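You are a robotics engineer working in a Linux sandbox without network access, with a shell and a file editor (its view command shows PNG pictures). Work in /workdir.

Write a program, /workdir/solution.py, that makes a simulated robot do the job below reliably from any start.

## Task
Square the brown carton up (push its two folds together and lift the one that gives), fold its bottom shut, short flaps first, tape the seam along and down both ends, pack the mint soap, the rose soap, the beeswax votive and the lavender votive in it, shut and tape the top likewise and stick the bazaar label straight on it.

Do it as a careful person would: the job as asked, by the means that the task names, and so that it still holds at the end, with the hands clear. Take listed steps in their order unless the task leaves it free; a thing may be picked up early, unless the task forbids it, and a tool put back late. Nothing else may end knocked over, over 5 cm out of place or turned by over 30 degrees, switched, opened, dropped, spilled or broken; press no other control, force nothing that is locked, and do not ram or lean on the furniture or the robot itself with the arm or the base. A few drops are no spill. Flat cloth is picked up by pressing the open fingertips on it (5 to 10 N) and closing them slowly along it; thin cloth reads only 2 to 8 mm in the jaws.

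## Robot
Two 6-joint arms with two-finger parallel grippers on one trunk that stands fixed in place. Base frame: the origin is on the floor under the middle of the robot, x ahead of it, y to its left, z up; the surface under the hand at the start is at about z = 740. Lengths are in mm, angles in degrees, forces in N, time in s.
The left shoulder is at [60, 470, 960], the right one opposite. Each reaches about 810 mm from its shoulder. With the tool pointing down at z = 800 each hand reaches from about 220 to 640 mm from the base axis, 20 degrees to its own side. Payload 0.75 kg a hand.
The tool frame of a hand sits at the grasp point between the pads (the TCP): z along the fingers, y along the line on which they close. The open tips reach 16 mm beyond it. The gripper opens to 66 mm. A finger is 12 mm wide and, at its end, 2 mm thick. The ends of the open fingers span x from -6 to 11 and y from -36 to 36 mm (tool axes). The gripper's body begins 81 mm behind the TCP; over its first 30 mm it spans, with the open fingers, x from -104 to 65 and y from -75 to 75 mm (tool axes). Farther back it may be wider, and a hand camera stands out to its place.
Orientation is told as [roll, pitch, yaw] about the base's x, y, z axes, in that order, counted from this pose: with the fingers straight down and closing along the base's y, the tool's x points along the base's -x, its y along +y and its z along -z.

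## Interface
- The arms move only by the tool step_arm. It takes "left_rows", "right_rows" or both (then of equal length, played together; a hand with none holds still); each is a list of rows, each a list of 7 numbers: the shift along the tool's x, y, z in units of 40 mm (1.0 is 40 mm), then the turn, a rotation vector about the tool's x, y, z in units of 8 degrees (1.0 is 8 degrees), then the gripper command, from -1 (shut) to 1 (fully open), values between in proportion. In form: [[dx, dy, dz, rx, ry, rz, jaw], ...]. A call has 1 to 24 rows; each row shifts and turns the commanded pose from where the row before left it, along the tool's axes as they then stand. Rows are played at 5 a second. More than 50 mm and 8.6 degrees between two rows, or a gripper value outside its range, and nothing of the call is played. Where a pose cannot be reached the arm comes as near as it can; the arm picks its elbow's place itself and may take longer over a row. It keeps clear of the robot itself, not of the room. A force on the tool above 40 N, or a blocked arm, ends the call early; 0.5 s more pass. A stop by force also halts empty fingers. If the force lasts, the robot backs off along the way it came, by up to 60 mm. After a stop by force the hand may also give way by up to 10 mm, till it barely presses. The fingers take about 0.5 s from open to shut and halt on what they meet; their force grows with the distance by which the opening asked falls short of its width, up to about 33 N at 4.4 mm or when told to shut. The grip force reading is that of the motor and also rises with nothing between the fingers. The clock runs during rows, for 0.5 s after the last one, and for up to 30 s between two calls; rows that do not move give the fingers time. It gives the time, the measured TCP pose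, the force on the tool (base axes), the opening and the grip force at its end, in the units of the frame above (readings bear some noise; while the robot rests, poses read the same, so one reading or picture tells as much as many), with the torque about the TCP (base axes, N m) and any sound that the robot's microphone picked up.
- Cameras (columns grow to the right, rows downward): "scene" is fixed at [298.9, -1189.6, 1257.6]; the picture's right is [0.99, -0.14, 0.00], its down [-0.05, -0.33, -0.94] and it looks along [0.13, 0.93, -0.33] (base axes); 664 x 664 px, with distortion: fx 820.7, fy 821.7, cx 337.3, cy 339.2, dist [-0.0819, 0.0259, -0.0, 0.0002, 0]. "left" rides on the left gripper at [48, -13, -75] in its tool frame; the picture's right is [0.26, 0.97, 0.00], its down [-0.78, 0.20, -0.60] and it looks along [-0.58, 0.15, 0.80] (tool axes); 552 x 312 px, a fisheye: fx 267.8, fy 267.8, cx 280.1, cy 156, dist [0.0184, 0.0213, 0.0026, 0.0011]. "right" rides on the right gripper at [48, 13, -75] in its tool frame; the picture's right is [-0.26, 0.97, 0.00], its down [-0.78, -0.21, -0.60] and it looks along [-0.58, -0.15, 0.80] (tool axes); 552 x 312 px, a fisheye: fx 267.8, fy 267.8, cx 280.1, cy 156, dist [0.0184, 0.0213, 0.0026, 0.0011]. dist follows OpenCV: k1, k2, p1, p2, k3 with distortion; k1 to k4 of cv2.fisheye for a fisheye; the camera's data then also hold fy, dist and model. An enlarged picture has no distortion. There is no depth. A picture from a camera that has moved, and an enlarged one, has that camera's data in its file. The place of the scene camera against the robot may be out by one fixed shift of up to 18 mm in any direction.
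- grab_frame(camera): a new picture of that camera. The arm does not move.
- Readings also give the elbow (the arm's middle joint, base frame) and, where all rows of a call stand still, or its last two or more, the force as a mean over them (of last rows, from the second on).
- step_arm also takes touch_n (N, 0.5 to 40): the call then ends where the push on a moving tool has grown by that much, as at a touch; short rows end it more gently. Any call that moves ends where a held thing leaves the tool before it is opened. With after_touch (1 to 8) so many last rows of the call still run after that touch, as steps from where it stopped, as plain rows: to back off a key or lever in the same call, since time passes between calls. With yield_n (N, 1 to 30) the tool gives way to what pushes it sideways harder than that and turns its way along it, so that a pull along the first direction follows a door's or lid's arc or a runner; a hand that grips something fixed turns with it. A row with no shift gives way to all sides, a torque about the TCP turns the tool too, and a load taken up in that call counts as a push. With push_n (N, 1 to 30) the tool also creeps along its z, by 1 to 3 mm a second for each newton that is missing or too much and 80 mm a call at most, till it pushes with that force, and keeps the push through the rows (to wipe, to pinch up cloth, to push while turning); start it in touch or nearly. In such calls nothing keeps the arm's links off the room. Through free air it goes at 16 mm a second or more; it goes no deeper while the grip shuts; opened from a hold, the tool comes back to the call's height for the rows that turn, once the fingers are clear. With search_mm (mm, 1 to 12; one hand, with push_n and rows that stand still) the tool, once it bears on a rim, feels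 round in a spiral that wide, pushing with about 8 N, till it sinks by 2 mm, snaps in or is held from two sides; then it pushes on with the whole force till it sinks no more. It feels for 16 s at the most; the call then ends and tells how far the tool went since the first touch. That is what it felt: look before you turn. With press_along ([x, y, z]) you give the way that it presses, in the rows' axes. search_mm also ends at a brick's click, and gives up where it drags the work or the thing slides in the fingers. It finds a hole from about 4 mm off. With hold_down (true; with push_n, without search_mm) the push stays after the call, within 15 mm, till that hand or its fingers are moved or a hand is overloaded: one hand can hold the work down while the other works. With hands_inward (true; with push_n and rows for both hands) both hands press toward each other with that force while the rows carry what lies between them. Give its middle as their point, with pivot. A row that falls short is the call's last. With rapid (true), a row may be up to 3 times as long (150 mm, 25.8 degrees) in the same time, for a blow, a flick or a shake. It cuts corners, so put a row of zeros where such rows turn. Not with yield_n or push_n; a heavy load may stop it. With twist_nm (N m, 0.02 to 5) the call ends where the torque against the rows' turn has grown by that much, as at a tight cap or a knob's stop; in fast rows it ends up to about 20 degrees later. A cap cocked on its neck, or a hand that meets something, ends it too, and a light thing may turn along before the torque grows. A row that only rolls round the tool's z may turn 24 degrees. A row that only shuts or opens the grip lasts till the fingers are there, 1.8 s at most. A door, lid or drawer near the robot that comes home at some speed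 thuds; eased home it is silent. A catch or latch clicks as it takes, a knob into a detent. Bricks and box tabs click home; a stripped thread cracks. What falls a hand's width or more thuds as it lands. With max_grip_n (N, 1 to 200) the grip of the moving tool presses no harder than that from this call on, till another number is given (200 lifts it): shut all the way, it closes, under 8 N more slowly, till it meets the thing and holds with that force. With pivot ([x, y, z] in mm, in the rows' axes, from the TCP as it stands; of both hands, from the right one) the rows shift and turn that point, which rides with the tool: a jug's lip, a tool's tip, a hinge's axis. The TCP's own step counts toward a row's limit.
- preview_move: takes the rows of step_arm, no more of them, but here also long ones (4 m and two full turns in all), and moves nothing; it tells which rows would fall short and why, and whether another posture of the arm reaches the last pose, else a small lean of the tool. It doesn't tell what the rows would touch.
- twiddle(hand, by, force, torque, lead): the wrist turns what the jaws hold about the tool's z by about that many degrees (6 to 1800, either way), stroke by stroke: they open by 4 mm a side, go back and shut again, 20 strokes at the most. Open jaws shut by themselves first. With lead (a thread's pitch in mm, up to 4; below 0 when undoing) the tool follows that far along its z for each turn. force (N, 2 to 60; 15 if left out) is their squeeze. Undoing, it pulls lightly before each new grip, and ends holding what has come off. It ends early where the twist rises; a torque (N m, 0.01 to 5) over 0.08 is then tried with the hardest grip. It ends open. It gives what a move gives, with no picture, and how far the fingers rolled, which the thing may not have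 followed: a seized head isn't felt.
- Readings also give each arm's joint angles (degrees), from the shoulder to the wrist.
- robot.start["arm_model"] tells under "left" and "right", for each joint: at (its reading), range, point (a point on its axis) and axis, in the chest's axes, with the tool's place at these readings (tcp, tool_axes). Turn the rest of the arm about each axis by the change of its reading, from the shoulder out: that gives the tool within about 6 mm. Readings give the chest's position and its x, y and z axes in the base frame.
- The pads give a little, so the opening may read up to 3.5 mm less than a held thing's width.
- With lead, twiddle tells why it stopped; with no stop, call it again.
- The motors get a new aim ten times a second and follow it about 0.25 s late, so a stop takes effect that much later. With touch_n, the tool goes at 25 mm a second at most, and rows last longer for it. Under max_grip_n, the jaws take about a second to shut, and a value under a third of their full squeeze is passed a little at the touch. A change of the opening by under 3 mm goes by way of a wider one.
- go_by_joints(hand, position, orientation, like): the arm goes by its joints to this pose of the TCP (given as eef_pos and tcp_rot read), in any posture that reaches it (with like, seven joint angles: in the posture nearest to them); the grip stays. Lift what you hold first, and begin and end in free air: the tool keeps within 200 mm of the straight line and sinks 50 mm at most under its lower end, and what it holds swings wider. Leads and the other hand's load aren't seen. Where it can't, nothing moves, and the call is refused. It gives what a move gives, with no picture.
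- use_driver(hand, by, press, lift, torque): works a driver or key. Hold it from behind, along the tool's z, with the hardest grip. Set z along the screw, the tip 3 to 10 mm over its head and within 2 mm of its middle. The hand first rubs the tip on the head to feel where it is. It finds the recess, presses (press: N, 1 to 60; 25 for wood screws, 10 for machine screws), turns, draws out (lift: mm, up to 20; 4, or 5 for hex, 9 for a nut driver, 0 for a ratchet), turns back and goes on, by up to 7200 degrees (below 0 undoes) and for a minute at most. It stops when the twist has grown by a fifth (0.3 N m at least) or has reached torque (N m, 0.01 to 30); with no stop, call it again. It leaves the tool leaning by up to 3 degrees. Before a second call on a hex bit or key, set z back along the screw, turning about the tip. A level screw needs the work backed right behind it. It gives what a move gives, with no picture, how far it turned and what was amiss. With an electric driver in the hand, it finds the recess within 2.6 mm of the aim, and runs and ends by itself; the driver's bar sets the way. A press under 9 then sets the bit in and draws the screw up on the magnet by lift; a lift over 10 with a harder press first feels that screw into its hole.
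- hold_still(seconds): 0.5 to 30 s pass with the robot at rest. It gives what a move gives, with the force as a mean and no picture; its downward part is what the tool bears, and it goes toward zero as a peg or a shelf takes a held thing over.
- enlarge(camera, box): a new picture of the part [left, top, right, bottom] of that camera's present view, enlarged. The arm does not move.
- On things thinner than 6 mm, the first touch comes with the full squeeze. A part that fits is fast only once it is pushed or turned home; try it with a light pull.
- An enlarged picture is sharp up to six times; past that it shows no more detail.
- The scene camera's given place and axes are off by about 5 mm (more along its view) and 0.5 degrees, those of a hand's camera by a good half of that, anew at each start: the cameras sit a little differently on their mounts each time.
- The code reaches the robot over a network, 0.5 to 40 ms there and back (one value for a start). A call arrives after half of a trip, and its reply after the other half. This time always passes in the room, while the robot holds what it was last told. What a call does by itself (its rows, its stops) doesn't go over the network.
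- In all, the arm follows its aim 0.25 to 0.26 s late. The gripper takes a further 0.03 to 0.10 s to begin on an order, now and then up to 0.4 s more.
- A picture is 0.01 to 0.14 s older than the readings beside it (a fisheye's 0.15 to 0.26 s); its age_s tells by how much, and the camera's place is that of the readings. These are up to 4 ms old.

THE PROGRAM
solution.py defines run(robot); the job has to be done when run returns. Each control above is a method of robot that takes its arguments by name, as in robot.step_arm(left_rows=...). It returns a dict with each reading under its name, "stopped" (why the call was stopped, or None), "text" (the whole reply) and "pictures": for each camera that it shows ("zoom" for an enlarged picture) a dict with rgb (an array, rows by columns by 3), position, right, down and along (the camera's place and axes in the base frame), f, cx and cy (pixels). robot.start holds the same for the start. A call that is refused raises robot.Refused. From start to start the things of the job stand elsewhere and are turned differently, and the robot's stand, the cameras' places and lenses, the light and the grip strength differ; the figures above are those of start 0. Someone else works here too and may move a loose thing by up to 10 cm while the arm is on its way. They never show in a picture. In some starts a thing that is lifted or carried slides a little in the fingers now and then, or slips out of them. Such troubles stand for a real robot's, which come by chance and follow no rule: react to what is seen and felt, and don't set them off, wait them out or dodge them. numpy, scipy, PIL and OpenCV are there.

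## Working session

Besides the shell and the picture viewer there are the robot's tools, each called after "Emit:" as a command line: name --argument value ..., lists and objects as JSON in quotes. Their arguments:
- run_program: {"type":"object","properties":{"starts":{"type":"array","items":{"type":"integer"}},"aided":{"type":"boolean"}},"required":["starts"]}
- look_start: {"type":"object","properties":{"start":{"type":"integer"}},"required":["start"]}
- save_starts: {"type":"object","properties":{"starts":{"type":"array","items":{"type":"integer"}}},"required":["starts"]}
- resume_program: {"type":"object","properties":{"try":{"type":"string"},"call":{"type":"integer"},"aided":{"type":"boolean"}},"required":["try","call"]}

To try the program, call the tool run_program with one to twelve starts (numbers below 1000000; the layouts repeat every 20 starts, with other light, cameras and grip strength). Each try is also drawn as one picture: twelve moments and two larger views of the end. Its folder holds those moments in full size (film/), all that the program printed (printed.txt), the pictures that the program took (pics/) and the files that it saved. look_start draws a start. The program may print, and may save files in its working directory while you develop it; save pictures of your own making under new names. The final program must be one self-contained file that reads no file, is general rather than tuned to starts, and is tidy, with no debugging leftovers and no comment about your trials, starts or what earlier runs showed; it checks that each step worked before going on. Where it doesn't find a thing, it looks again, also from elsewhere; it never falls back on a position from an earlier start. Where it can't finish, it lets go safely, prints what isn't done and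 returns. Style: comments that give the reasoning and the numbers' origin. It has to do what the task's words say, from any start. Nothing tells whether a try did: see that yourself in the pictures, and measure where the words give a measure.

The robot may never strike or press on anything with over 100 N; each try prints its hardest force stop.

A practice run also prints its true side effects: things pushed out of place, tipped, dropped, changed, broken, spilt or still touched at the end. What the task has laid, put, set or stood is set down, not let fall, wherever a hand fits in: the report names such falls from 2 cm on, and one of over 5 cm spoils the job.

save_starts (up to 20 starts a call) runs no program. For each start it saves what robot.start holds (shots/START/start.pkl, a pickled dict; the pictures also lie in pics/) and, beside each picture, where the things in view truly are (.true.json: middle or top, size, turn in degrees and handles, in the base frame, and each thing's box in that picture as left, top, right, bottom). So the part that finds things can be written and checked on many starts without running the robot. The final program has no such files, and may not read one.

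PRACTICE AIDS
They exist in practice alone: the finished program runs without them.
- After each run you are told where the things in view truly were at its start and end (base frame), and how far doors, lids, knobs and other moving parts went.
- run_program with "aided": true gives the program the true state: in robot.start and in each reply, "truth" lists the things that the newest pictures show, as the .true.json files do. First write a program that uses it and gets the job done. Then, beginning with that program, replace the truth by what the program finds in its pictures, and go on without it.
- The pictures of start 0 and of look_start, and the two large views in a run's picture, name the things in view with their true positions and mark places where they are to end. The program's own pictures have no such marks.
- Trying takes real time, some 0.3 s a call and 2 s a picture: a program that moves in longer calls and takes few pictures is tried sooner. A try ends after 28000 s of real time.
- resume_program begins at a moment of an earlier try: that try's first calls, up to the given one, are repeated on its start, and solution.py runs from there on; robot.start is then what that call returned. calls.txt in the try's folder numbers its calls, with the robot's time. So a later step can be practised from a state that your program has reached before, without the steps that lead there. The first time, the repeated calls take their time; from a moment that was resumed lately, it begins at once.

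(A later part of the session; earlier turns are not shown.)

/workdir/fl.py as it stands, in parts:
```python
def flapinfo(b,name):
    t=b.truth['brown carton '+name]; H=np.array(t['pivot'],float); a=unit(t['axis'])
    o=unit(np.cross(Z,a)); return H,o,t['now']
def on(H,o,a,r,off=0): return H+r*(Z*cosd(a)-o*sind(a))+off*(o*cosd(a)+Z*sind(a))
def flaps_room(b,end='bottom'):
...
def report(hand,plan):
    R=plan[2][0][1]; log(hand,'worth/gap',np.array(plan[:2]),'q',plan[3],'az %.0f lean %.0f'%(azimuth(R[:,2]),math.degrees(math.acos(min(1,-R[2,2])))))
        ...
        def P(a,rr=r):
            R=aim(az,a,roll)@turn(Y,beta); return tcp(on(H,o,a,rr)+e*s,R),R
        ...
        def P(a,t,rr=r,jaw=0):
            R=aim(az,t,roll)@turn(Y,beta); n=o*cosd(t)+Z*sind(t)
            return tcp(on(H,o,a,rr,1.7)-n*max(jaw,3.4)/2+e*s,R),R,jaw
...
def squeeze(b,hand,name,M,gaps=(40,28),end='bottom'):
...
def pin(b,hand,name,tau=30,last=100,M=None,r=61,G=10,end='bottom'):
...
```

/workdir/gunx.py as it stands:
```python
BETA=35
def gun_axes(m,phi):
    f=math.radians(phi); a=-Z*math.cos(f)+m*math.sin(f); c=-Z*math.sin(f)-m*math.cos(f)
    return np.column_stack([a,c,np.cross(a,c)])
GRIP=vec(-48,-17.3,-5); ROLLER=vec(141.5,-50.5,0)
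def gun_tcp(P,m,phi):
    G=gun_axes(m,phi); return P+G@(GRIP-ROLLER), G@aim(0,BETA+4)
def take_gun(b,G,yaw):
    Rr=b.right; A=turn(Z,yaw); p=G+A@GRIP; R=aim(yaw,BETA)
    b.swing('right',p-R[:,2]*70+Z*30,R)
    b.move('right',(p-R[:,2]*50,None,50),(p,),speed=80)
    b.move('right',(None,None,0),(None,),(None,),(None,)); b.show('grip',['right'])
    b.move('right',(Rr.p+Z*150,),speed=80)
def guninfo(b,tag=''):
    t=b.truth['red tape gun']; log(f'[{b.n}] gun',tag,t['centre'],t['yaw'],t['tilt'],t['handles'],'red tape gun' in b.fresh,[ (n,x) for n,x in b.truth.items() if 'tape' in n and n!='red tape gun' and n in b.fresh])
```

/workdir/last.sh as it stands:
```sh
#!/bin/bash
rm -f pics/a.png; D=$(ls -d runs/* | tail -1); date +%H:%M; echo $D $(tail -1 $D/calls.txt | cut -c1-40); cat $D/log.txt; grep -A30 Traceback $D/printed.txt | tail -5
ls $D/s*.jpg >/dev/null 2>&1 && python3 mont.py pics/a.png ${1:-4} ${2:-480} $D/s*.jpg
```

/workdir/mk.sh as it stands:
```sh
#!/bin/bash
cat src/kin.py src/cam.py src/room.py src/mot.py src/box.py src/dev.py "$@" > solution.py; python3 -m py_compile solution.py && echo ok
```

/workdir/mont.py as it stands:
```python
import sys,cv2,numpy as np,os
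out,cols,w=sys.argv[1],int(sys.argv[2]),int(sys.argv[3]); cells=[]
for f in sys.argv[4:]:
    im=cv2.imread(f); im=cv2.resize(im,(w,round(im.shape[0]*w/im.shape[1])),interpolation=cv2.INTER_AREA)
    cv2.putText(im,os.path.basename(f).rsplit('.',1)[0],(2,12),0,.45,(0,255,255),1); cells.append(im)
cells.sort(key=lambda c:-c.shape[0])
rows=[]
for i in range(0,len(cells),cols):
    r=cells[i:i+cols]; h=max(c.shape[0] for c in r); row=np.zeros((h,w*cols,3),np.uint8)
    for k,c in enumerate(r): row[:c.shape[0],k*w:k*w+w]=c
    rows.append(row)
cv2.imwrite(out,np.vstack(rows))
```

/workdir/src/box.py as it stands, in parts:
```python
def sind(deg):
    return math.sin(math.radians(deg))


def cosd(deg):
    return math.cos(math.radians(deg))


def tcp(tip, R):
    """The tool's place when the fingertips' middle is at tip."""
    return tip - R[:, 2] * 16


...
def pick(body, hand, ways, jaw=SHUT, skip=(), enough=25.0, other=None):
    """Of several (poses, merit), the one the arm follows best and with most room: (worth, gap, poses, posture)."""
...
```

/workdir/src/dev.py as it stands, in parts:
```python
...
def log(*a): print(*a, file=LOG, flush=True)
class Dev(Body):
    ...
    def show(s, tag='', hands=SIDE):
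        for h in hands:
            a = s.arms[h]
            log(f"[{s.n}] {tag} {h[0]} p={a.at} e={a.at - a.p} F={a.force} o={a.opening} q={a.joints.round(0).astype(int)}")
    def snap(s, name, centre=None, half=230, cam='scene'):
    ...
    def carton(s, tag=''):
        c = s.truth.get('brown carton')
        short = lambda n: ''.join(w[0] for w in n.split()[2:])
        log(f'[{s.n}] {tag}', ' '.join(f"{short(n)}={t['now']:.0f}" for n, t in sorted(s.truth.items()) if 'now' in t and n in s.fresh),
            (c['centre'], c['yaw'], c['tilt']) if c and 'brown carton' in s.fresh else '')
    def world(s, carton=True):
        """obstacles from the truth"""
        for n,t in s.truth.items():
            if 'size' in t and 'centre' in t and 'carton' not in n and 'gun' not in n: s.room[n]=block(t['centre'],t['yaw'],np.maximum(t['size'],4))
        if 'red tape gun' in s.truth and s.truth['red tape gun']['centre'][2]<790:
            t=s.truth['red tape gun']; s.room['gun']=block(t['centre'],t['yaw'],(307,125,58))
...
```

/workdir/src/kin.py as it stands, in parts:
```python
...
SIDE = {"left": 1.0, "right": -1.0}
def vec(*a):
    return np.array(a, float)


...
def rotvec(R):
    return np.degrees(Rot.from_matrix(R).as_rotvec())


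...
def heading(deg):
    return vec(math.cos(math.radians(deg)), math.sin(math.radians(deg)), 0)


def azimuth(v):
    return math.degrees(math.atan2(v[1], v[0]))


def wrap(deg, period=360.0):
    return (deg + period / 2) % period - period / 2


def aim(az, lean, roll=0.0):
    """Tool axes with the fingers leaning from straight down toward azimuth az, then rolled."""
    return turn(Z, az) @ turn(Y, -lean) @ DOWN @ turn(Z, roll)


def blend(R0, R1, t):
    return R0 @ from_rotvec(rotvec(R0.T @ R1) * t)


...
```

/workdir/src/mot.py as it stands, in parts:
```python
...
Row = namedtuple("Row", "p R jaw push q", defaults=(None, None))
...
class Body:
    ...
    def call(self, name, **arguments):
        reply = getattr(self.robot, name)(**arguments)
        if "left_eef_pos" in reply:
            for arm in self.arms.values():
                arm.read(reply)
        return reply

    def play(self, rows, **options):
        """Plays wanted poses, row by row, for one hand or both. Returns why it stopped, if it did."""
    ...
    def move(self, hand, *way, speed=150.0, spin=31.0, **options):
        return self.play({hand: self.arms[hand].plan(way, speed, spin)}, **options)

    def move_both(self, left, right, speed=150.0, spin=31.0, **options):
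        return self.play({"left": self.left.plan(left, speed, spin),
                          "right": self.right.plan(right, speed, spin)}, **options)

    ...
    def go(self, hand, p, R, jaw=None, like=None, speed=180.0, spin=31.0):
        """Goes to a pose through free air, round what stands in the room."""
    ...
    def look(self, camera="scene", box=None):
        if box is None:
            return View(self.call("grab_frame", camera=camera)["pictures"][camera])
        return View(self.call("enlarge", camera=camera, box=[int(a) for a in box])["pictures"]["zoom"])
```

Emit:
resume_program --try "035_start13" --call 120 --aided true

```text
start 13: the program ran to its end; ended at 184 s after 38 calls; force stops 3, the hardest at 45 N; side effects: none; picture: runs/037_start13/film.png
truly, at the start (base frame, mm): brown carton middle [460.0, -50.0, 742.0], turned -90.0 degrees; mint soap middle [413.0, 246.0, 753.0], turned -174.0 degrees; brown carton inside top [415.0, -50.0, 818.0], turned -90.0 degrees; rose soap middle [516.0, 263.0, 753.0], turned -86.0 degrees; beeswax votive middle [401.0, 97.0, 758.0], turned 82.0 degrees; lavender votive middle [643.0, 102.0, 758.0], turned 173.0 degrees; bazaar label middle [625.0, 220.0, 815.0], turned -90.0 degrees; brown carton front bottom flap middle [371.0, -50.0, 742.0], turned to 0.0 degrees (shut 90.0, open 0.0); brown carton left bottom flap middle [375.0, -15.0, 748.0], turned to 0.0 degrees (shut 90.0, open 0.0); brown carton back bottom flap middle [371.0, -200.0, 751.0], turned to 0.0 degrees (shut 90.0, open 0.0); brown carton left wall middle [460.0, -15.0, 748.0], turned to 2.0 degrees (shut 90.0, open 0.0); brown carton back wall middle [460.0, -200.0, 751.0], turned to 178.0 degrees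 (shut 90.0, open 0.0); brown carton right bottom flap middle [375.0, -235.0, 744.0], turned to -0.0 degrees (shut 90.0, open 0.0); label feeder middle [651.0, 220.0, 777.0], turned -90.0 degrees; brown carton right wall middle [460.0, -235.0, 744.0], turned to 2.0 degrees (shut 90.0, open 0.0); brown carton left top flap middle [545.0, -15.0, 748.0], turned to 0.0 degrees (shut 90.0, open 0.0)
truly, at the end (base frame, mm): brown carton middle [422.0, -96.0, 866.0], turned 166.0 degrees; mint soap middle [413.0, 246.0, 753.0], turned -174.0 degrees; brown carton inside top [403.0, -171.0, 911.0], turned 166.0 degrees; rose soap middle [516.0, 263.0, 753.0], turned -86.0 degrees; beeswax votive middle [401.0, 118.0, 758.0], turned 81.0 degrees; bazaar label middle [625.0, 220.0, 815.0], turned -90.0 degrees; brown carton back bottom flap middle [386.0, -245.0, 955.0], turned to 1.2 degrees (shut 90.0, open 0.0); brown carton left bottom flap middle [477.0, -189.0, 926.0], turned to 70.1 degrees (shut 90.0, open 0.0); brown carton right bottom flap middle [305.0, -147.0, 950.0], turned to 15.0 degrees (shut 90.0, open 0.0); brown carton back wall middle [386.0, -246.0, 866.0], turned to 89.9 degrees (shut 90.0, open 0.0); brown carton front bottom flap middle [422.0, -97.0, 955.0], turned to 0.9 degrees (shut 90.0, open 0.0); brown carton right wall middle [295.0, -145.0, 866.0], turned to 90.1 degrees (shut 90.0, open 0.0); brown carton left wall middle [512.0, -198.0, 866.0], turned to 90.1 degrees (shut 90.0, open 0.0); brown carton back top flap middle [386.0, -246.0, 778.0], turned to -0.5 degrees (shut 90.0, open 0.0); label feeder middle [651.0, 220.0, 777.0], turned -90.0 degrees; brown carton right top flap middle [295.0, -144.0, 782.0], turned to 0.0 degrees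 (shut 90.0, open 0.0)
truly, parts that move: brown carton front bottom flap turns from 90 (shut) to 0 (open) degrees: 0 at the start, -3.6 to 3 on the way, 0.9 at the end; brown carton left bottom flap turns from 90 (shut) to 0 (open) degrees: 0 at the start, -1.1 to 139.1 on the way, 70.1 at the end; brown carton back bottom flap turns from 90 (shut) to 0 (open) degrees: 0 at the start, -3.4 to 3 on the way, 1.2 at the end; brown carton left wall turns from 90 (shut) to 0 (open) degrees: 2 at the start, 2 to 90.9 on the way, 90.1 at the end; brown carton back wall turns from 90 (shut) to 0 (open) degrees: 178 at the start, 89.1 to 178 on the way, 89.9 at the end; brown carton right bottom flap turns from 90 (shut) to 0 (open) degrees: -0 at the start, -1.7 to 37.7 on the way, 15 at the end; brown carton right wall turns from 90 (shut) to 0 (open) degrees: 2 at the start, 2 to 90.9 on the way, 90.1 at the end; brown carton left top flap turns from 90 (shut) to 0 (open) degrees: 0 at the start, 0 to 1.3 on the way, 1 at the end
```

```bash
cd /workdir && ./last.sh 4 360 | cut -c1-200 | tail -42
```

```text
19:35
runs/037_start13 158 183.7 s enlarge
right worth/gap [-1.2  0.3] q [ 51.4   6.4  92.8  -0.   80.8 155.3] az 0 lean 0
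[6]  bbf=1 btf=1 bw=93 fbf=-2 ftf=1 lbf=70 lw=87 rbf=18 rtf=0 rw=87 ([418.0, -93.0, 868.0], 170.0, 90)
[7] sq r p=[ 306.6 -158.2  914.8] e=[ 1.7  8.4 15.8] F=[ 0.9  2.8 29. ] o=29.2 q=[ 51  11 104   1  62 154]
[8]  bbf=1 btf=-2 bw=93 fbf=-2 ftf=4 lbf=70 lw=87 rbf=8 rtf=0 rw=87 ([426.0, -91.0, 866.0], 169.0, 90)
  [9] STOP stopped in row 3 (right hand): the force on the tool passed its limit at 45  [ 302.8 -150.8  916.1]
[9] sq r p=[ 302.8 -150.8  916.1] e=[0. 0. 0.] F=[ 0.9  5.5 41. ] o=17.4 q=[ 52  11 104   1  61 155]
[10]  bbf=1 btf=-2 bw=93 fbf=-2 ftf=6 lbf=70 lw=87 rbf=3 rtf=0 rw=87 ([429.0, -88.0, 867.0], 168.0, 90)
[12] set bbf=1 btf=2 bw=93 fbf=-2 lbf=70 lw=87 rbf=15 rtf=0 rw=87 ([422.0, -93.0, 866.0], 168.0, 90)
front bottom flap [422. -93. 917.] 77.9052429229879 -1.5
right worth/gap [-4.3 -1.3] q [51.7 32.1 47.  -9.7 97.7 62.1] az -21 lean 10
(90, -10, 15, 10)
[16] pinch r p=[406.8 -88.2 991.2] e=[ 1.8 -0.9 -2.5] F=[ 6.   7.6 -0.2] o=2.9 q=[ 52  31  59 -10  87  64]
[18] bent bbf=1 bw=92 fbf=3 ftf=0 lbf=70 ltf=1 lw=88 rbf=15 rtf=0 rw=88 ([416.0, -111.0, 873.0], 168.0, 93)
[20] mid bbf=1 bw=92 fbf=3 ftf=-7 lbf=70 ltf=1 lw=88 rbf=15 rtf=0 rw=88 ([409.0, -143.0, 866.0], 168.0, 90)
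[21] down r p=[ 392.8 -157.5  931.3] e=[2.9 0.6 5.3] F=[-4.8 -5.3  4. ] o=5.8 q=[45 14 98 -4 54 60]
[22] down bbf=1 bw=92 fbf=3 ftf=-1 lbf=70 ltf=1 lw=88 rbf=15 rtf=0 rw=88 ([408.0, -162.0, 866.0], 167.0, 90)
[24] set bbf=1 bw=92 fbf=1 ftf=-1 lbf=70 lw=88 rbf=15 rtf=0 rw=88 ([408.0, -162.0, 866.0], 167.0, 90)
back bottom flap [ 368. -311.  917.] -103.3392489033634 0.8
right worth/gap [1.4 1.9] q [  27.9   -1.9   95.5   -0.6   86.9 -138.8] az -103 lean 1
(90, 0, 0, 10)
[29] pinch r p=[ 368.5 -310.2  991.4] e=[ 0.3 -0.2 -2.6] F=[1.6 0.6 3.2] o=3.0 q=[  28    0  104    0   77 -139]
[31] bent bbf=2 btf=-0 bw=91 fbf=1 lbf=70 ltf=1 lw=89 rbf=15 rtf=0 rw=89 ([414.0, -142.0, 866.0], 166.0, 90)
[33] mid bbf=3 btf=-4 bw=89 fbf=1 lbf=70 ltf=1 lw=91 rbf=15 rtf=0 rw=91 ([420.0, -109.0, 866.0], 166.0, 90)
[34] down r p=[ 385.2 -241.8  929.9] e=[1.  0.7 3.7] F=[7.5 6.  4.6] o=4.2 q=[  38   16   94   -6   77 -126]
[35] down bbf=3 btf=-0 bw=90 fbf=1 lbf=70 ltf=1 lw=90 rbf=15 rtf=0 rw=90 ([421.0, -96.0, 866.0], 166.0, 90)
[37] set bbf=1 btf=-0 bw=90 fbf=1 lbf=70 lw=90 rbf=15 rtf=0 rw=90 ([422.0, -96.0, 866.0], 166.0, 90)
```

View /workdir/pics/a.png

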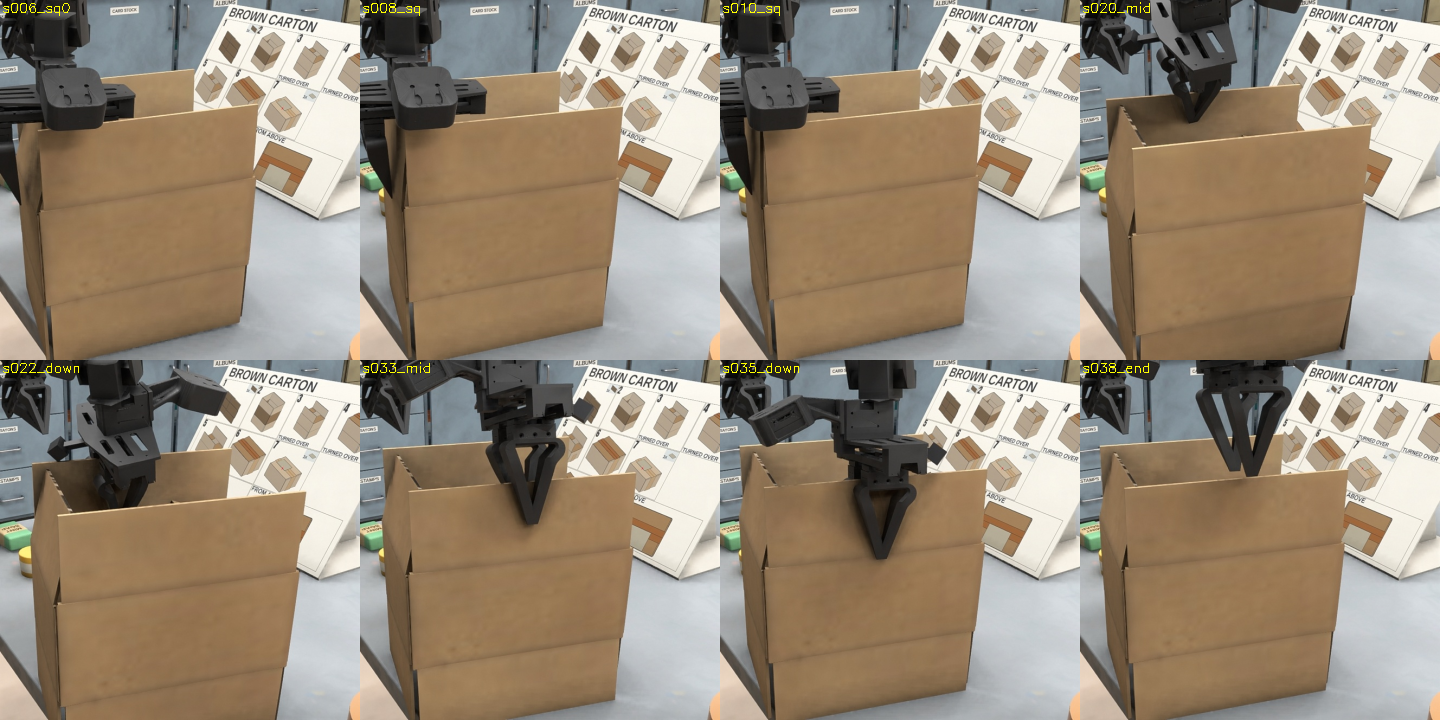

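```bash
cd /workdir
cat > exp.py <<'E'
def run(robot):
    b=Dev(robot); b.look(); b.world(); M=vec(420,-180,900)
    pin(b,'right','right bottom flap',M=M,G=7)
    for n in ('right','left'): squeeze(b,'right',n+' bottom flap',M,gaps=(28,13))
    pin(b,'right','front bottom flap',M=M,last=95,G=10,tau=25)
    pin(b,'right','back bottom flap',M=M,last=95,G=10,tau=25)
    b.snap('end',M,200)
E
./mk.sh sq.py fl.py exp.py
```

```text
ok
```

Emit:
resume_program --try "035_start13" --call 120 --aided true

```text
start 13: the program ran to its end; ended at 207 s after 60 calls; force stops 0; side effects: bazaar carton back bottom is still touched; picture: runs/038_start13/film.png
truly, at the start (base frame, mm): brown carton middle [460.0, -50.0, 742.0], turned -90.0 degrees; mint soap middle [413.0, 246.0, 753.0], turned -174.0 degrees; brown carton inside top [415.0, -50.0, 818.0], turned -90.0 degrees; rose soap middle [516.0, 263.0, 753.0], turned -86.0 degrees; beeswax votive middle [401.0, 97.0, 758.0], turned 82.0 degrees; lavender votive middle [643.0, 102.0, 758.0], turned 173.0 degrees; bazaar label middle [625.0, 220.0, 815.0], turned -90.0 degrees; brown carton front bottom flap middle [371.0, -50.0, 742.0], turned to 0.0 degrees (shut 90.0, open 0.0); brown carton left bottom flap middle [375.0, -15.0, 748.0], turned to 0.0 degrees (shut 90.0, open 0.0); brown carton back bottom flap middle [371.0, -200.0, 751.0], turned to 0.0 degrees (shut 90.0, open 0.0); brown carton left wall middle [460.0, -15.0, 748.0], turned to 2.0 degrees (shut 90.0, open 0.0); brown carton back wall middle [460.0, -200.0, 751.0], turned to 178.0 degrees (shut 90.0, open 0.0); brown carton right bottom flap middle [375.0, -235.0, 744.0], turned to -0.0 degrees (shut 90.0,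 open 0.0); label feeder middle [651.0, 220.0, 777.0], turned -90.0 degrees; brown carton right wall middle [460.0, -235.0, 744.0], turned to 2.0 degrees (shut 90.0, open 0.0); brown carton left top flap middle [545.0, -15.0, 748.0], turned to 0.0 degrees (shut 90.0, open 0.0)
truly, at the end (base frame, mm): brown carton middle [384.0, -279.0, 813.0], turned 170.0 degrees; mint soap middle [413.0, 246.0, 753.0], turned -174.0 degrees; brown carton inside top [382.0, -287.0, 901.0], turned 170.0 degrees; rose soap middle [516.0, 263.0, 753.0], turned -86.0 degrees; beeswax votive middle [401.0, 118.0, 758.0], turned 81.0 degrees; lavender votive middle [643.0, 102.0, 758.0], turned 173.0 degrees; bazaar label middle [625.0, 220.0, 815.0], turned -90.0 degrees; brown carton back bottom flap middle [374.0, -295.0, 990.0], turned to -1.4 degrees (shut 90.0, open 0.0); brown carton left bottom flap middle [452.0, -296.0, 901.0], turned to 89.9 degrees (shut 90.0, open 0.0); brown carton right bottom flap middle [307.0, -272.0, 904.0], turned to 88.2 degrees (shut 90.0, open 0.0); brown carton front bottom flap middle [396.0, -210.0, 868.0], turned to 6.2 degrees (shut 90.0, open 0.0); brown carton back wall middle [362.0, -366.0, 938.0], turned to 92.6 degrees (shut 90.0, open 0.0); brown carton left wall middle [483.0, -341.0, 875.0], turned to 87.4 degrees (shut 90.0, open 0.0); brown carton right wall middle [263.0, -303.0, 875.0], turned to 87.4 degrees (shut 90.0, open 0.0); brown carton back top flap middle [350.0, -436.0, 885.0], turned to 1.2 degrees (shut 90.0, open 0.0); label feeder middle [651.0, 220.0, 777.0], turned -90.0 degrees
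truly, parts that move: brown carton front bottom flap turns from 90 (shut) to 0 (open) degrees: 0 at the start, -4.3 to 20.4 on the way, 6.2 at the end; brown carton left bottom flap turns from 90 (shut) to 0 (open) degrees: 0 at the start, 0 to 168.7 on the way, 89.9 at the end; brown carton back bottom flap turns from 90 (shut) to 0 (open) degrees: 0 at the start, -1.4 to 1 on the way, -1.4 at the end; brown carton left wall turns from 90 (shut) to 0 (open) degrees: 2 at the start, 2 to 87.9 on the way, 87.4 at the end; brown carton back wall turns from 90 (shut) to 0 (open) degrees: 178 at the start, 92.1 to 178 on the way, 92.6 at the end; brown carton right bottom flap turns from 90 (shut) to 0 (open) degrees: -0 at the start, -0 to 161.3 on the way, 88.2 at the end; brown carton right wall turns from 90 (shut) to 0 (open) degrees: 2 at the start, 2 to 87.9 on the way, 87.4 at the end; brown carton left top flap turns from 90 (shut) to 0 (open) degrees: 0 at the start, 0 to 1.3 on the way, 1.3 at the end
```

```bash
cd /workdir && rm runs/038*/*sq0.jpg; ./last.sh 6 260 | cut -c1-130 | grep -v 'worth\|^('
```

```text
19:38
runs/038_start13 180 207.3 s enlarge
right bottom flap [ 292. -148.  913.] 166.10282368498466 13.3
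[5] pinch r p=[ 305.1 -167.2  986.2] e=[-0.5 -0.4 -1.7] F=[1.2 0.4 2.8] o=2.8 q=[ 45  11  90  12  85 147]
[7] bent bbf=1 btf=1 bw=93 fbf=-2 lbf=70 lw=87 rbf=28 rtf=0 rw=87 ([420.0, -93.0, 868.0], 170.0, 90)
[10] mid bbf=1 btf=1 bw=93 fbf=-2 lbf=70 lw=87 rbf=56 rtf=0 rw=87 ([425.0, -93.0, 866.0], 170.0, 90)
[11] down r p=[ 358.4 -179.5  924.6] e=[ 2.3 -0.2  7.7] F=[6.9 4.  5.7] o=16.8 q=[ 40  18  92   9  75 142]
[12] down bbf=0 btf=2 bw=93 fbf=-1 lbf=70 lw=87 rbf=94 rtf=0 rw=87 ([422.0, -93.0, 869.0], 170.0, 90)
[14] set bbf=0 btf=1 bw=93 fbf=-1 lbf=70 lw=87 rbf=49 rtf=0 rw=87 ([423.0, -94.0, 866.0], 170.0, 90)
[18]  bbf=-0 btf=1 bw=93 fbf=-1 ftf=1 lbf=70 rbf=110 rtf=0 rw=87 ([422.0, -94.0, 866.0], 170.0, 90)
[19] sq r p=[ 310.5 -167.3  903.6] e=[1.4 0.2 4.6] F=[1.7 1.2 8.7] o=27.7 q=[ 50  13 104   0  63 154]
[20]  bbf=-0 btf=1 bw=93 fbf=-1 ftf=1 lbf=70 rbf=137 rtf=0 rw=87 ([429.0, -95.0, 866.0], 170.0, 90)
[21] sq r p=[ 304.8 -166.   891.6] e=[0.6 0.4 2.6] F=[1.6 0.8 7.9] o=16.3 q=[ 51  13 106   0  60 155]
[22]  bbf=-0 btf=1 bw=93 fbf=-1 ftf=1 lbf=70 rbf=161 rtf=0 rw=87 ([430.0, -96.0, 867.0], 169.0, 90)
[24] set bbf=-0 btf=1 bw=93 fbf=-1 lbf=70 lw=87 rbf=101 rtf=0 rw=87 ([424.0, -95.0, 866.0], 169.0, 90)
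[28]  bbf=-0 btf=1 bw=93 fbf=-1 ftf=1 lbf=110 ltf=1 lw=87 rbf=91 ([424.0, -95.0, 866.0], 169.0, 90)
[29] sq r p=[ 494.5 -198.8  903.3] e=[-0.4  3.7  4.3] F=[-1.  -0.3  6.7] o=26.5 q=[ 32  34  69   0  76 136]
[30]  bbf=-0 btf=1 bw=93 fbf=-1 ftf=1 lbf=137 ltf=1 lw=87 rbf=91 ([417.0, -93.0, 866.0], 169.0, 90)
[31] sq r p=[ 500.5 -199.9  892. ] e=[0.8 3.8 3. ] F=[-8.6 -5.5  4.3] o=10.1 q=[ 32  36  69   0  75 135]
[32]  bbf=-0 btf=1 bw=93 fbf=-1 ftf=1 lbf=169 ltf=1 lw=87 rbf=90 ([414.0, -92.0, 866.0], 169.0, 90)
[34] set bbf=-0 btf=1 bw=93 fbf=-1 lbf=93 ltf=1 lw=87 rbf=90 rw=87 ([420.0, -94.0, 866.0], 169.0, 90)
front bottom flap [420. -94. 917.] 79.59228868750995 -1.4
[39] pinch r p=[416.8 -93.6 990.9] e=[-0.8 -1.9 -2.8] F=[7.5 9.1 0.4] o=2.6 q=[  50   31   58  -10   87 -119]
[41] bent bbf=-0 bw=92 fbf=13 ftf=1 lbf=90 ltf=1 lw=88 rbf=88 rw=88 ([417.0, -107.0, 871.0], 169.0, 92)
[43] mid bbf=-0 bw=93 fbf=20 ftf=-3 lbf=90 ltf=1 lw=87 rbf=88 rw=87 ([413.0, -131.0, 866.0], 170.0, 90)
[44] down r p=[ 407.9 -157.2  944.7] e=[ 3.3  5.5 18.7] F=[-4.  -2.5 13. ] o=3.1 q=[  43   14   96   -2   53 -125]
[45] down bbf=-0 bw=93 fbf=12 ftf=-4 lbf=90 ltf=1 lw=87 rbf=88 rw=87 ([411.0, -154.0, 866.0], 170.0, 90)
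  [46] right hand out of reach, approached as far as the arm can: row 1 (row 1: the arm can't take that pose from this posture; sh
[47] set bbf=-0 bw=93 fbf=6 ftf=-1 lbf=90 ltf=1 lw=87 rbf=88 rw=87 ([411.0, -154.0, 866.0], 170.0, 90)
back bottom flap [ 379. -304.  917.] -99.74364128703716 -0.4
[51] pinch r p=[ 380.8 -305.6  994.7] e=[ 1.9 -1.1  0.7] F=[ 2.   1.4 -2. ] o=3.0 q=[  27    1  101    0   77 -142]
[53] bent bbf=-0 bw=93 fbf=-4 ftf=-1 lbf=90 ltf=1 lw=87 rbf=88 rw=87 ([376.0, -302.0, 867.0], 170.0, 79)
[55] mid bbf=-0 bw=93 fbf=6 ftf=2 lbf=90 ltf=1 lw=87 rbf=88 rw=87 ([381.0, -285.0, 854.0], 170.0, 65)
[56] down r p=[ 392.6 -234.7  927.1] e=[ 1.7 -0.1  0.9] F=[7.1 7.9 3.3] o=6.0 q=[  38   18   92   -7   78 -129]
[57] down bbf=-0 bw=93 fbf=20 ftf=8 lbf=90 ltf=1 lw=87 rbf=88 rtf=0 rw=87 ([382.0, -292.0, 827.0], 170.0, 48)
[59] set bbf=-1 btf=1 bw=93 fbf=6 lbf=90 ltf=1 lw=87 rbf=88 rw=87 ([384.0, -279.0, 813.0], 170.0, 36)
```

View /workdir/pics/a.png

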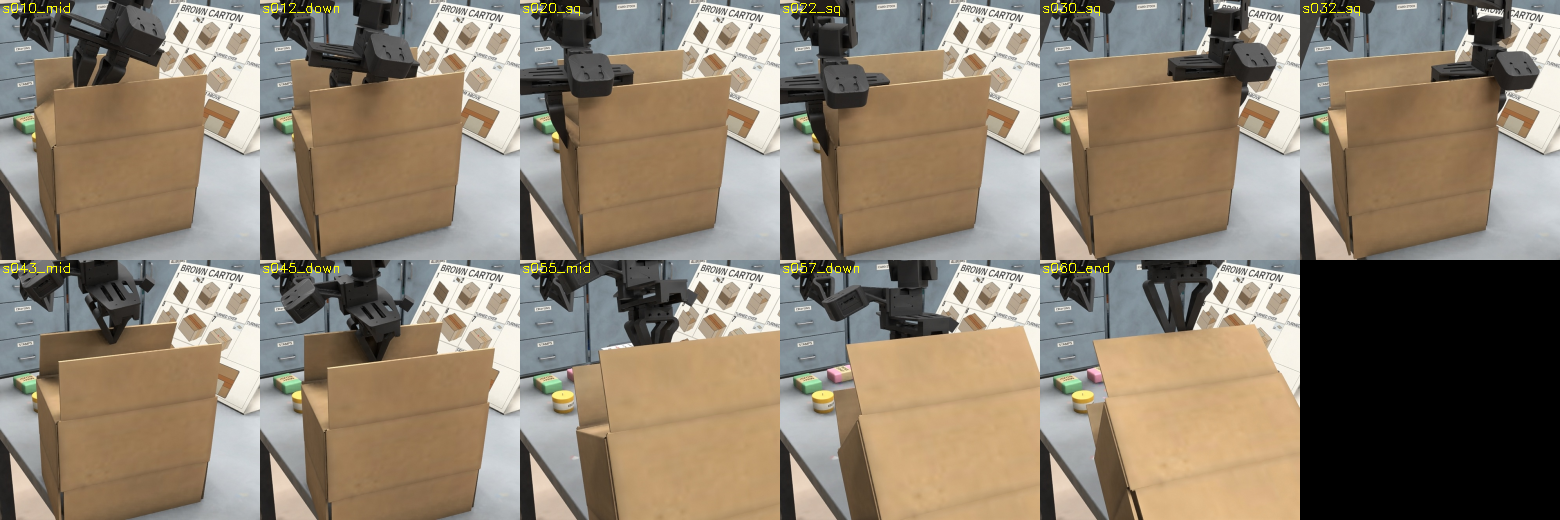

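```bash
cd /workdir
cat >> fl.py <<'E'
def lean_of(R): return math.degrees(math.acos(min(1,-R[2,2])))
def longs(b,M,r=55,end='bottom',top=93):
    flaps_room(b,end); F={n:flapinfo(b,f'{n} {end} flap') for n in('front','back')}
    names=sorted(F,key=lambda n:-F[n][1][1]); P={}
    for hand,n in zip(('left','right'),names):
        H,o,a0=F[n]
        tips=[on(H,o,a0,r,30)+Z*30,on(H,o,a0,r,20)]+[on(H,o,a,r,1.7+5*sind(a)) for a in np.linspace(a0,top,7)]
        ways=[([(tcp(t,R),R) for t in tips],-abs(d)/10-abs(le-45)/10) for d in (-40,-20,0,20,40) for le in (35,45,55,65) for ro in (0,90,-90) for R in [aim(azimuth(-o)+d,le,ro)]]
        plan=pick(b,hand,ways,skip=('carton',)); report(hand,plan); P[hand]=plan[2]
        b.go(hand,*plan[2][0],jaw=0,like=plan[3])
    for i,j in ((1,2),(2,5),(5,9)):
        b.move_both(P['left'][i:j],P['right'][i:j],speed=60); b.snap('f',M,200); b.carton()
    b.show()
    b.move_both(*[P[h][7:4:-1]+[(P[h][5][0]+Z*40,)] for h in SIDE],speed=60); b.snap('up',M,200); b.carton('set')
def seam(b,end='bottom'):
    flaps_room(b,end); f,k=(flapinfo(b,f'{n} {end} flap') for n in('front','back'))
    return (f[0]+k[0])/2+Z*2, wrap(azimuth(f[1])+90-150,180)+150
def hold(b,M,s=40,end='bottom',deep=5):
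    C,m=seam(b,end); T=C+heading(m)*s
    ways=[([(tcp(T+Z*z,R),R) for z in (85,50,0)],-abs(d)/3-le/10) for d in (0,-10,-20,-30,-40) for le in (40,50,55,60,65) for R in [aim(m+180+d,le,0)]]
    plan=pick(b,'left',ways,jaw=66,skip=('carton front','carton back')); report('left',plan); W=plan[2]
    b.go('left',*W[0],jaw=66,like=plan[3]); b.move('left',W[1],speed=80); b.snap('h0',M,200); b.snap('h0',cam='left')
    b.move('left',W[2],(W[2][0]-Z*deep,),speed=50); b.snap('hold',M,200); b.carton('hold'); b.show('',['left'])
E
cat > exp.py <<'E'
def run(robot):
    b=Dev(robot); b.look(); b.world(); M=vec(420,-180,900)
    pin(b,'right','right bottom flap',M=M,G=7)
    for n in ('right','left'): squeeze(b,'right',n+' bottom flap',M,gaps=(28,13))
    log('LONG'); longs(b,M)
    b.move('right',(b.right.p+vec(0,-100,60),))
    hold(b,M)
E
./mk.sh sq.py fl.py exp.py;  python3 dry.py 13 038 35; grep -A30 LONG /tmp/dry/log.txt | grep -v = 
```

```text
okTraceback (most recent call last):
  File "/workdir/dry.py", line 44, in <module>
    m=Mock(); G['run'](m); print('dry ok',m.n,'calls',round(m.t),'s')
              ~~~~~~~~^^^
  File "/workdir/solution.py", line 845, in run
    pin(b,'right','right bottom flap',M=M,G=7)
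    ~~~^^^^^^^^^^^^^^^^^^^^^^^^^^^^^^^^^^^^^^^
  File "/workdir/solution.py", line 814, in pin
    b.go(hand,*W[0],jaw=50,like=q); b.move(hand,W[1],speed=80)
    ~~~~^^^^^^^^^^^^^^^^^^^^^^^^^^
  File "/workdir/solution.py", line 456, in go
    raise Trouble(f"the {hand} arm finds no way to {np.round(p)}")
<run_path>.Trouble: the right arm finds no way to [ 416. -168.  912.]
```

```bash
cd /workdir && cat > exp.py <<'E'
import os
def run(robot):
    b=Dev(robot); b.look(); b.world(); M=vec(420,-180,900)
    if not os.getcwd().endswith('dry'):
        pin(b,'right','right bottom flap',M=M,G=7)
        for n in ('right','left'): squeeze(b,'right',n+' bottom flap',M,gaps=(28,13))
    log('LONG'); longs(b,M)
    b.move('right',(b.right.p+vec(0,-100,60),))
    hold(b,M)
E
./mk.sh sq.py fl.py exp.py;  python3 dry.py 13 038 35; grep -A30 LONG /tmp/dry/log.txt | grep -v = 
```

```text
ok
dry ok 21 calls 26 s
LONG
left worth/gap [ 23.  157.8] q [ 40.4  38.4  64.1  68.2  57.7 -89.4] az -100 lean 65
right worth/gap [ 25.  177.6] q [  9.2  -8.1 119.9  49.5  61.2 -92.7] az 80 lean 45
left worth/gap [-12.7  -0. ] q [ 75.2  45.3  47.8 -52.6  50.1  66.4] az -30 lean 60
```

Emit:
resume_program --try "035_start13" --call 120 --aided true

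```text
start 13: the program ran to its end; ended at 195 s after 54 calls; force stops 0; side effects: bazaar carton back bottom is still touched; bazaar carton front bottom is still touched; picture: runs/039_start13/film.png
truly, at the start (base frame, mm): brown carton middle [460.0, -50.0, 742.0], turned -90.0 degrees; mint soap middle [413.0, 246.0, 753.0], turned -174.0 degrees; brown carton inside top [415.0, -50.0, 818.0], turned -90.0 degrees; rose soap middle [516.0, 263.0, 753.0], turned -86.0 degrees; beeswax votive middle [401.0, 97.0, 758.0], turned 82.0 degrees; lavender votive middle [643.0, 102.0, 758.0], turned 173.0 degrees; bazaar label middle [625.0, 220.0, 815.0], turned -90.0 degrees; brown carton front bottom flap middle [371.0, -50.0, 742.0], turned to 0.0 degrees (shut 90.0, open 0.0); brown carton left bottom flap middle [375.0, -15.0, 748.0], turned to 0.0 degrees (shut 90.0, open 0.0); brown carton back bottom flap middle [371.0, -200.0, 751.0], turned to 0.0 degrees (shut 90.0, open 0.0); brown carton left wall middle [460.0, -15.0, 748.0], turned to 2.0 degrees (shut 90.0, open 0.0); brown carton back wall middle [460.0, -200.0, 751.0], turned to 178.0 degrees (shut 90.0, open 0.0); brown carton right bottom flap middle [375.0, -235.0, 744.0], turned to -0.0 degrees (shut 90.0, open 0.0); label feeder middle [651.0, 220.0, 777.0], turned -90.0 degrees; brown carton right wall middle [460.0, -235.0, 744.0], turned to 2.0 degrees (shut 90.0, open 0.0); brown carton left top flap middle [545.0, -15.0, 748.0], turned to 0.0 degrees (shut 90.0, open 0.0)
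truly, at the end (base frame, mm): brown carton middle [439.0, -62.0, 866.0], turned 163.0 degrees; mint soap middle [413.0, 246.0, 753.0], turned -174.0 degrees; brown carton inside top [416.0, -135.0, 911.0], turned 163.0 degrees; beeswax votive middle [401.0, 118.0, 758.0], turned 81.0 degrees; lavender votive middle [643.0, 102.0, 758.0], turned 173.0 degrees; bazaar label middle [625.0, 220.0, 815.0], turned -90.0 degrees; brown carton right bottom flap middle [343.0, -114.0, 914.0], turned to 89.3 degrees (shut 90.0, open 0.0); brown carton back bottom flap middle [395.0, -183.0, 946.0], turned to 41.4 degrees (shut 90.0, open 0.0); brown carton front bottom flap middle [428.0, -99.0, 920.0], turned to 85.9 degrees (shut 90.0, open 0.0); brown carton back wall middle [387.0, -207.0, 866.0], turned to 92.6 degrees (shut 90.0, open 0.0); brown carton right wall middle [307.0, -101.0, 866.0], turned to 87.4 degrees (shut 90.0, open 0.0); brown carton left bottom flap middle [484.0, -155.0, 913.0], turned to 89.6 degrees (shut 90.0, open 0.0); brown carton right top flap middle [307.0, -101.0, 781.0], turned to 0.0 degrees (shut 90.0, open 0.0); brown carton back top flap middle [387.0, -206.0, 778.0], turned to 0.6 degrees (shut 90.0, open 0.0); brown carton left wall middle [520.0, -168.0, 866.0], turned to 87.4 degrees (shut 90.0, open 0.0); brown carton left top flap middle [519.0, -168.0, 782.0], turned to 1.0 degrees (shut 90.0, open 0.0)
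truly, parts that move: brown carton front bottom flap turns from 90 (shut) to 0 (open) degrees: 0 at the start, -1.5 to 85.9 on the way, 85.9 at the end; brown carton left bottom flap turns from 90 (shut) to 0 (open) degrees: 0 at the start, 0 to 163.6 on the way, 89.6 at the end; brown carton back bottom flap turns from 90 (shut) to 0 (open) degrees: 0 at the start, -0.7 to 78.9 on the way, 41.4 at the end; brown carton left wall turns from 90 (shut) to 0 (open) degrees: 2 at the start, 2 to 88.1 on the way, 87.4 at the end; brown carton back wall turns from 90 (shut) to 0 (open) degrees: 178 at the start, 91.9 to 178 on the way, 92.6 at the end; brown carton right bottom flap turns from 90 (shut) to 0 (open) degrees: -0 at the start, -0 to 160.7 on the way, 89.3 at the end; brown carton right wall turns from 90 (shut) to 0 (open) degrees: 2 at the start, 2 to 88.1 on the way, 87.4 at the end; brown carton left top flap turns from 90 (shut) to 0 (open) degrees: 0 at the start, 0 to 1.1 on the way, 1 at the end
```

```bash
cd /workdir && rm runs/039*/s0[0-3]*.jpg; ./last.sh 4 360 | cut -c1-130 | sed -n '1,2p;/LONG/,$p'
```

```text
19:41
runs/039_start13 174 195.1 s enlarge
LONG
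left worth/gap [ 23.  157.8] q [ 40.3  38.7  63.7  68.1  58.4 -89.4] az -101 lean 65
right worth/gap [ 25.  177.6] q [  9.3  -8.8 120.6  49.5  60.7 -92.3] az 79 lean 45
[40]  bbf=-1 btf=1 bw=93 fbf=-1 ftf=1 lbf=92 lw=87 rbf=89 rw=87 ([419.0, -94.0, 866.0], 169.0, 90)
[42]  bbf=12 btf=1 bw=93 fbf=13 ftf=1 lbf=92 lw=87 rbf=89 rw=87 ([438.0, -86.0, 866.0], 164.0, 90)
[44]  bbf=79 btf=4 bw=92 fbf=66 ftf=-1 lbf=90 lw=88 rbf=89 rw=88 ([439.0, -89.0, 866.0], 163.0, 90)
[44]  l p=[ 425.4 -130.5  946.4] e=[14.2  3.5 18.8] F=[-0.1  2.   8.5] o=0.0 q=[ 47  55  46  68  51 -86]
[44]  r p=[ 398.8 -201.6  940.8] e=[ 7.4 -1.8  8.7] F=[ 5.1  0.5 10.3] o=0.1 q=[ 23   5 120  61  42 -98]
[46] set bbf=38 btf=2 bw=92 fbf=33 ftf=-1 lbf=89 lw=88 rbf=88 rw=88 ([430.0, -92.0, 866.0], 163.0, 90)
left worth/gap [-11.8  -2.5] q [ 75.5  45.9  46.7 -53.9  53.5  68.8] az -27 lean 60
[54] hold bbf=41 btf=1 bw=93 fbf=86 ftf=2 lbf=90 lw=87 rbf=89 rtf=0 rw=87 ([439.0, -62.0, 866.0], 163.0, 90)
[54]  l p=[ 352.  -154.4  944. ] e=[-2.3 -7.2 22. ] F=[-0.8 -5.2 12.6] o=66.1 q=[ 76  50  54 -64  47  84]
```

View /workdir/pics/a.png

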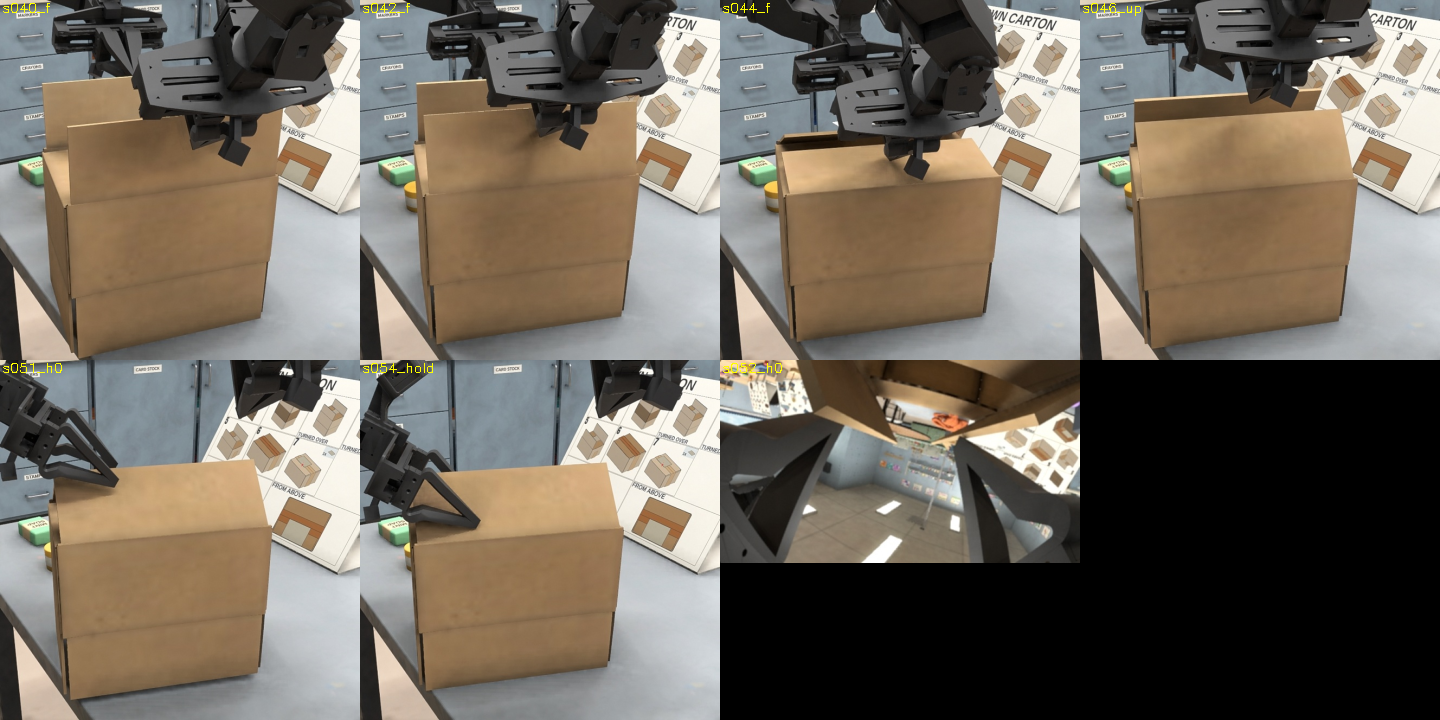

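```bash
cd /workdir
cat >> fl.py <<'E'
def rows_of(W,jaw=0,mm=12):
    out=[]
    for a,c in zip(W,W[1:]):
        n=max(1,math.ceil(np.linalg.norm(c[0]-a[0])/mm),math.ceil(np.linalg.norm(rotvec(a[1].T@c[1]))/6))
        out+=[Row(a[0]+(c[0]-a[0])*k/n,blend(a[1],c[1],k/n),jaw,a[2]+(c[2]-a[2])*k/n) for k in range(1,n+1)]
    return out
def shut_longs(b,M,r=55,end='bottom'):
    C,m=seam(b,end); F={n:flapinfo(b,f'{n} {end} flap') for n in('front','back')}; e=heading(m)
    names=sorted(F,key=lambda n:-F[n][1][1]); P={}; O=np.zeros(3)
    for hand,n,s in zip(('left','right'),names,(60,25)):
        H,o,a0=F[n]; H=H+e*s
        f=lambda a,rr=r:-(o*cosd(a)+Z*sind(a))*11*(.425*a+6*min(1,a/10))/rr
        tips=[(on(H,o,0,r,30)+Z*30,O),(on(H,o,0,r,20),O),(on(H,o,0,r,1.7),O)]+[(on(H,o,a,r,1.7+5*sind(a)),f(a)) for a in (15,30,45)]
        if hand=='left': tips+=[(on(H,o,a,r,1.7+5*sind(a)),f(a)) for a in (50,55,60)]+[(H-o*72+Z*24,-Z*6),(H-o*92+Z*14,-Z*6),(H-o*92+Z*6,-Z*10)]
        else: tips+=[(on(H,o,a,r,1.7+5*sind(a)),f(a)) for a in (60,75,90)]+[(on(H,o,90,r,6),f(90)*1.3)]*3
        ways=[([(tcp(t,R),R) for t,_ in tips],-abs(d)/10-abs(le-(65 if hand=='left' else 40))/5) for d in (-20,0,20,40) for le in ((60,65,70) if hand=='left' else (30,40,50)) for ro in ((180,) if hand=='left' else (0,)) for R in [aim(azimuth(-o)+d,le,ro)]]
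        plan=pick(b,hand,ways,skip=('carton f','carton b')); report(hand,plan); P[hand]=[(*w,t[1]) for w,t in zip(plan[2],tips)]
        b.go(hand,*plan[2][0],jaw=0,like=plan[3])
    for i,j in ((0,5),(5,8),(8,11)):
        rows={h:[] for h in SIDE}
        for k in range(i,j):
            part={h:rows_of(P[h][k:k+2]) for h in SIDE}; n=max(map(len,part.values()))
            for h in SIDE: rows[h]+=part[h]+part[h][-1:]*(n-len(part[h]))
        b.play(rows); b.snap('f',M,200); b.carton(); b.show()
    b.left.push=-Z*18; b.move('left',(None,),(None,))
    b.right.push=O; b.move('right',(None,),(b.right.p+Z*60,),speed=60); b.snap('held',M,200); b.snap('held',cam='left'); b.carton('held'); b.show()
E
cat > exp.py <<'E'
import os
def run(robot):
    b=Dev(robot); b.look(); b.world(); M=vec(420,-180,900)
    if not os.getcwd().endswith('dry'):
        pin(b,'right','right bottom flap',M=M,G=7)
        for n in ('right','left'): squeeze(b,'right',n+' bottom flap',M,gaps=(28,13))
    log('LONG'); shut_longs(b,M)
    b.call('hold_still',seconds=10); b.look(); b.carton(); b.show()
    b.move('right',(b.right.p+vec(0,-100,60),))
    take_gun(b,vec(504,-451,769),10); b.snap('gun',M,400); b.carton()
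E
./mk.sh gunx.py sq.py fl.py exp.py;  python3 dry.py 13 038 35; grep -A30 LONG /tmp/dry/log.txt | grep -v = 
```

```text
ok
dry ok 23 calls 29 s
LONG
left worth/gap [7. 7.] q [44.1 28.1 82.  73.5 51.9 83.3] az -100 lean 65
right worth/gap [9. 9.] q [ 13.7 -12.4 121.5  42.6  60.  -84.5] az 80 lean 40
```

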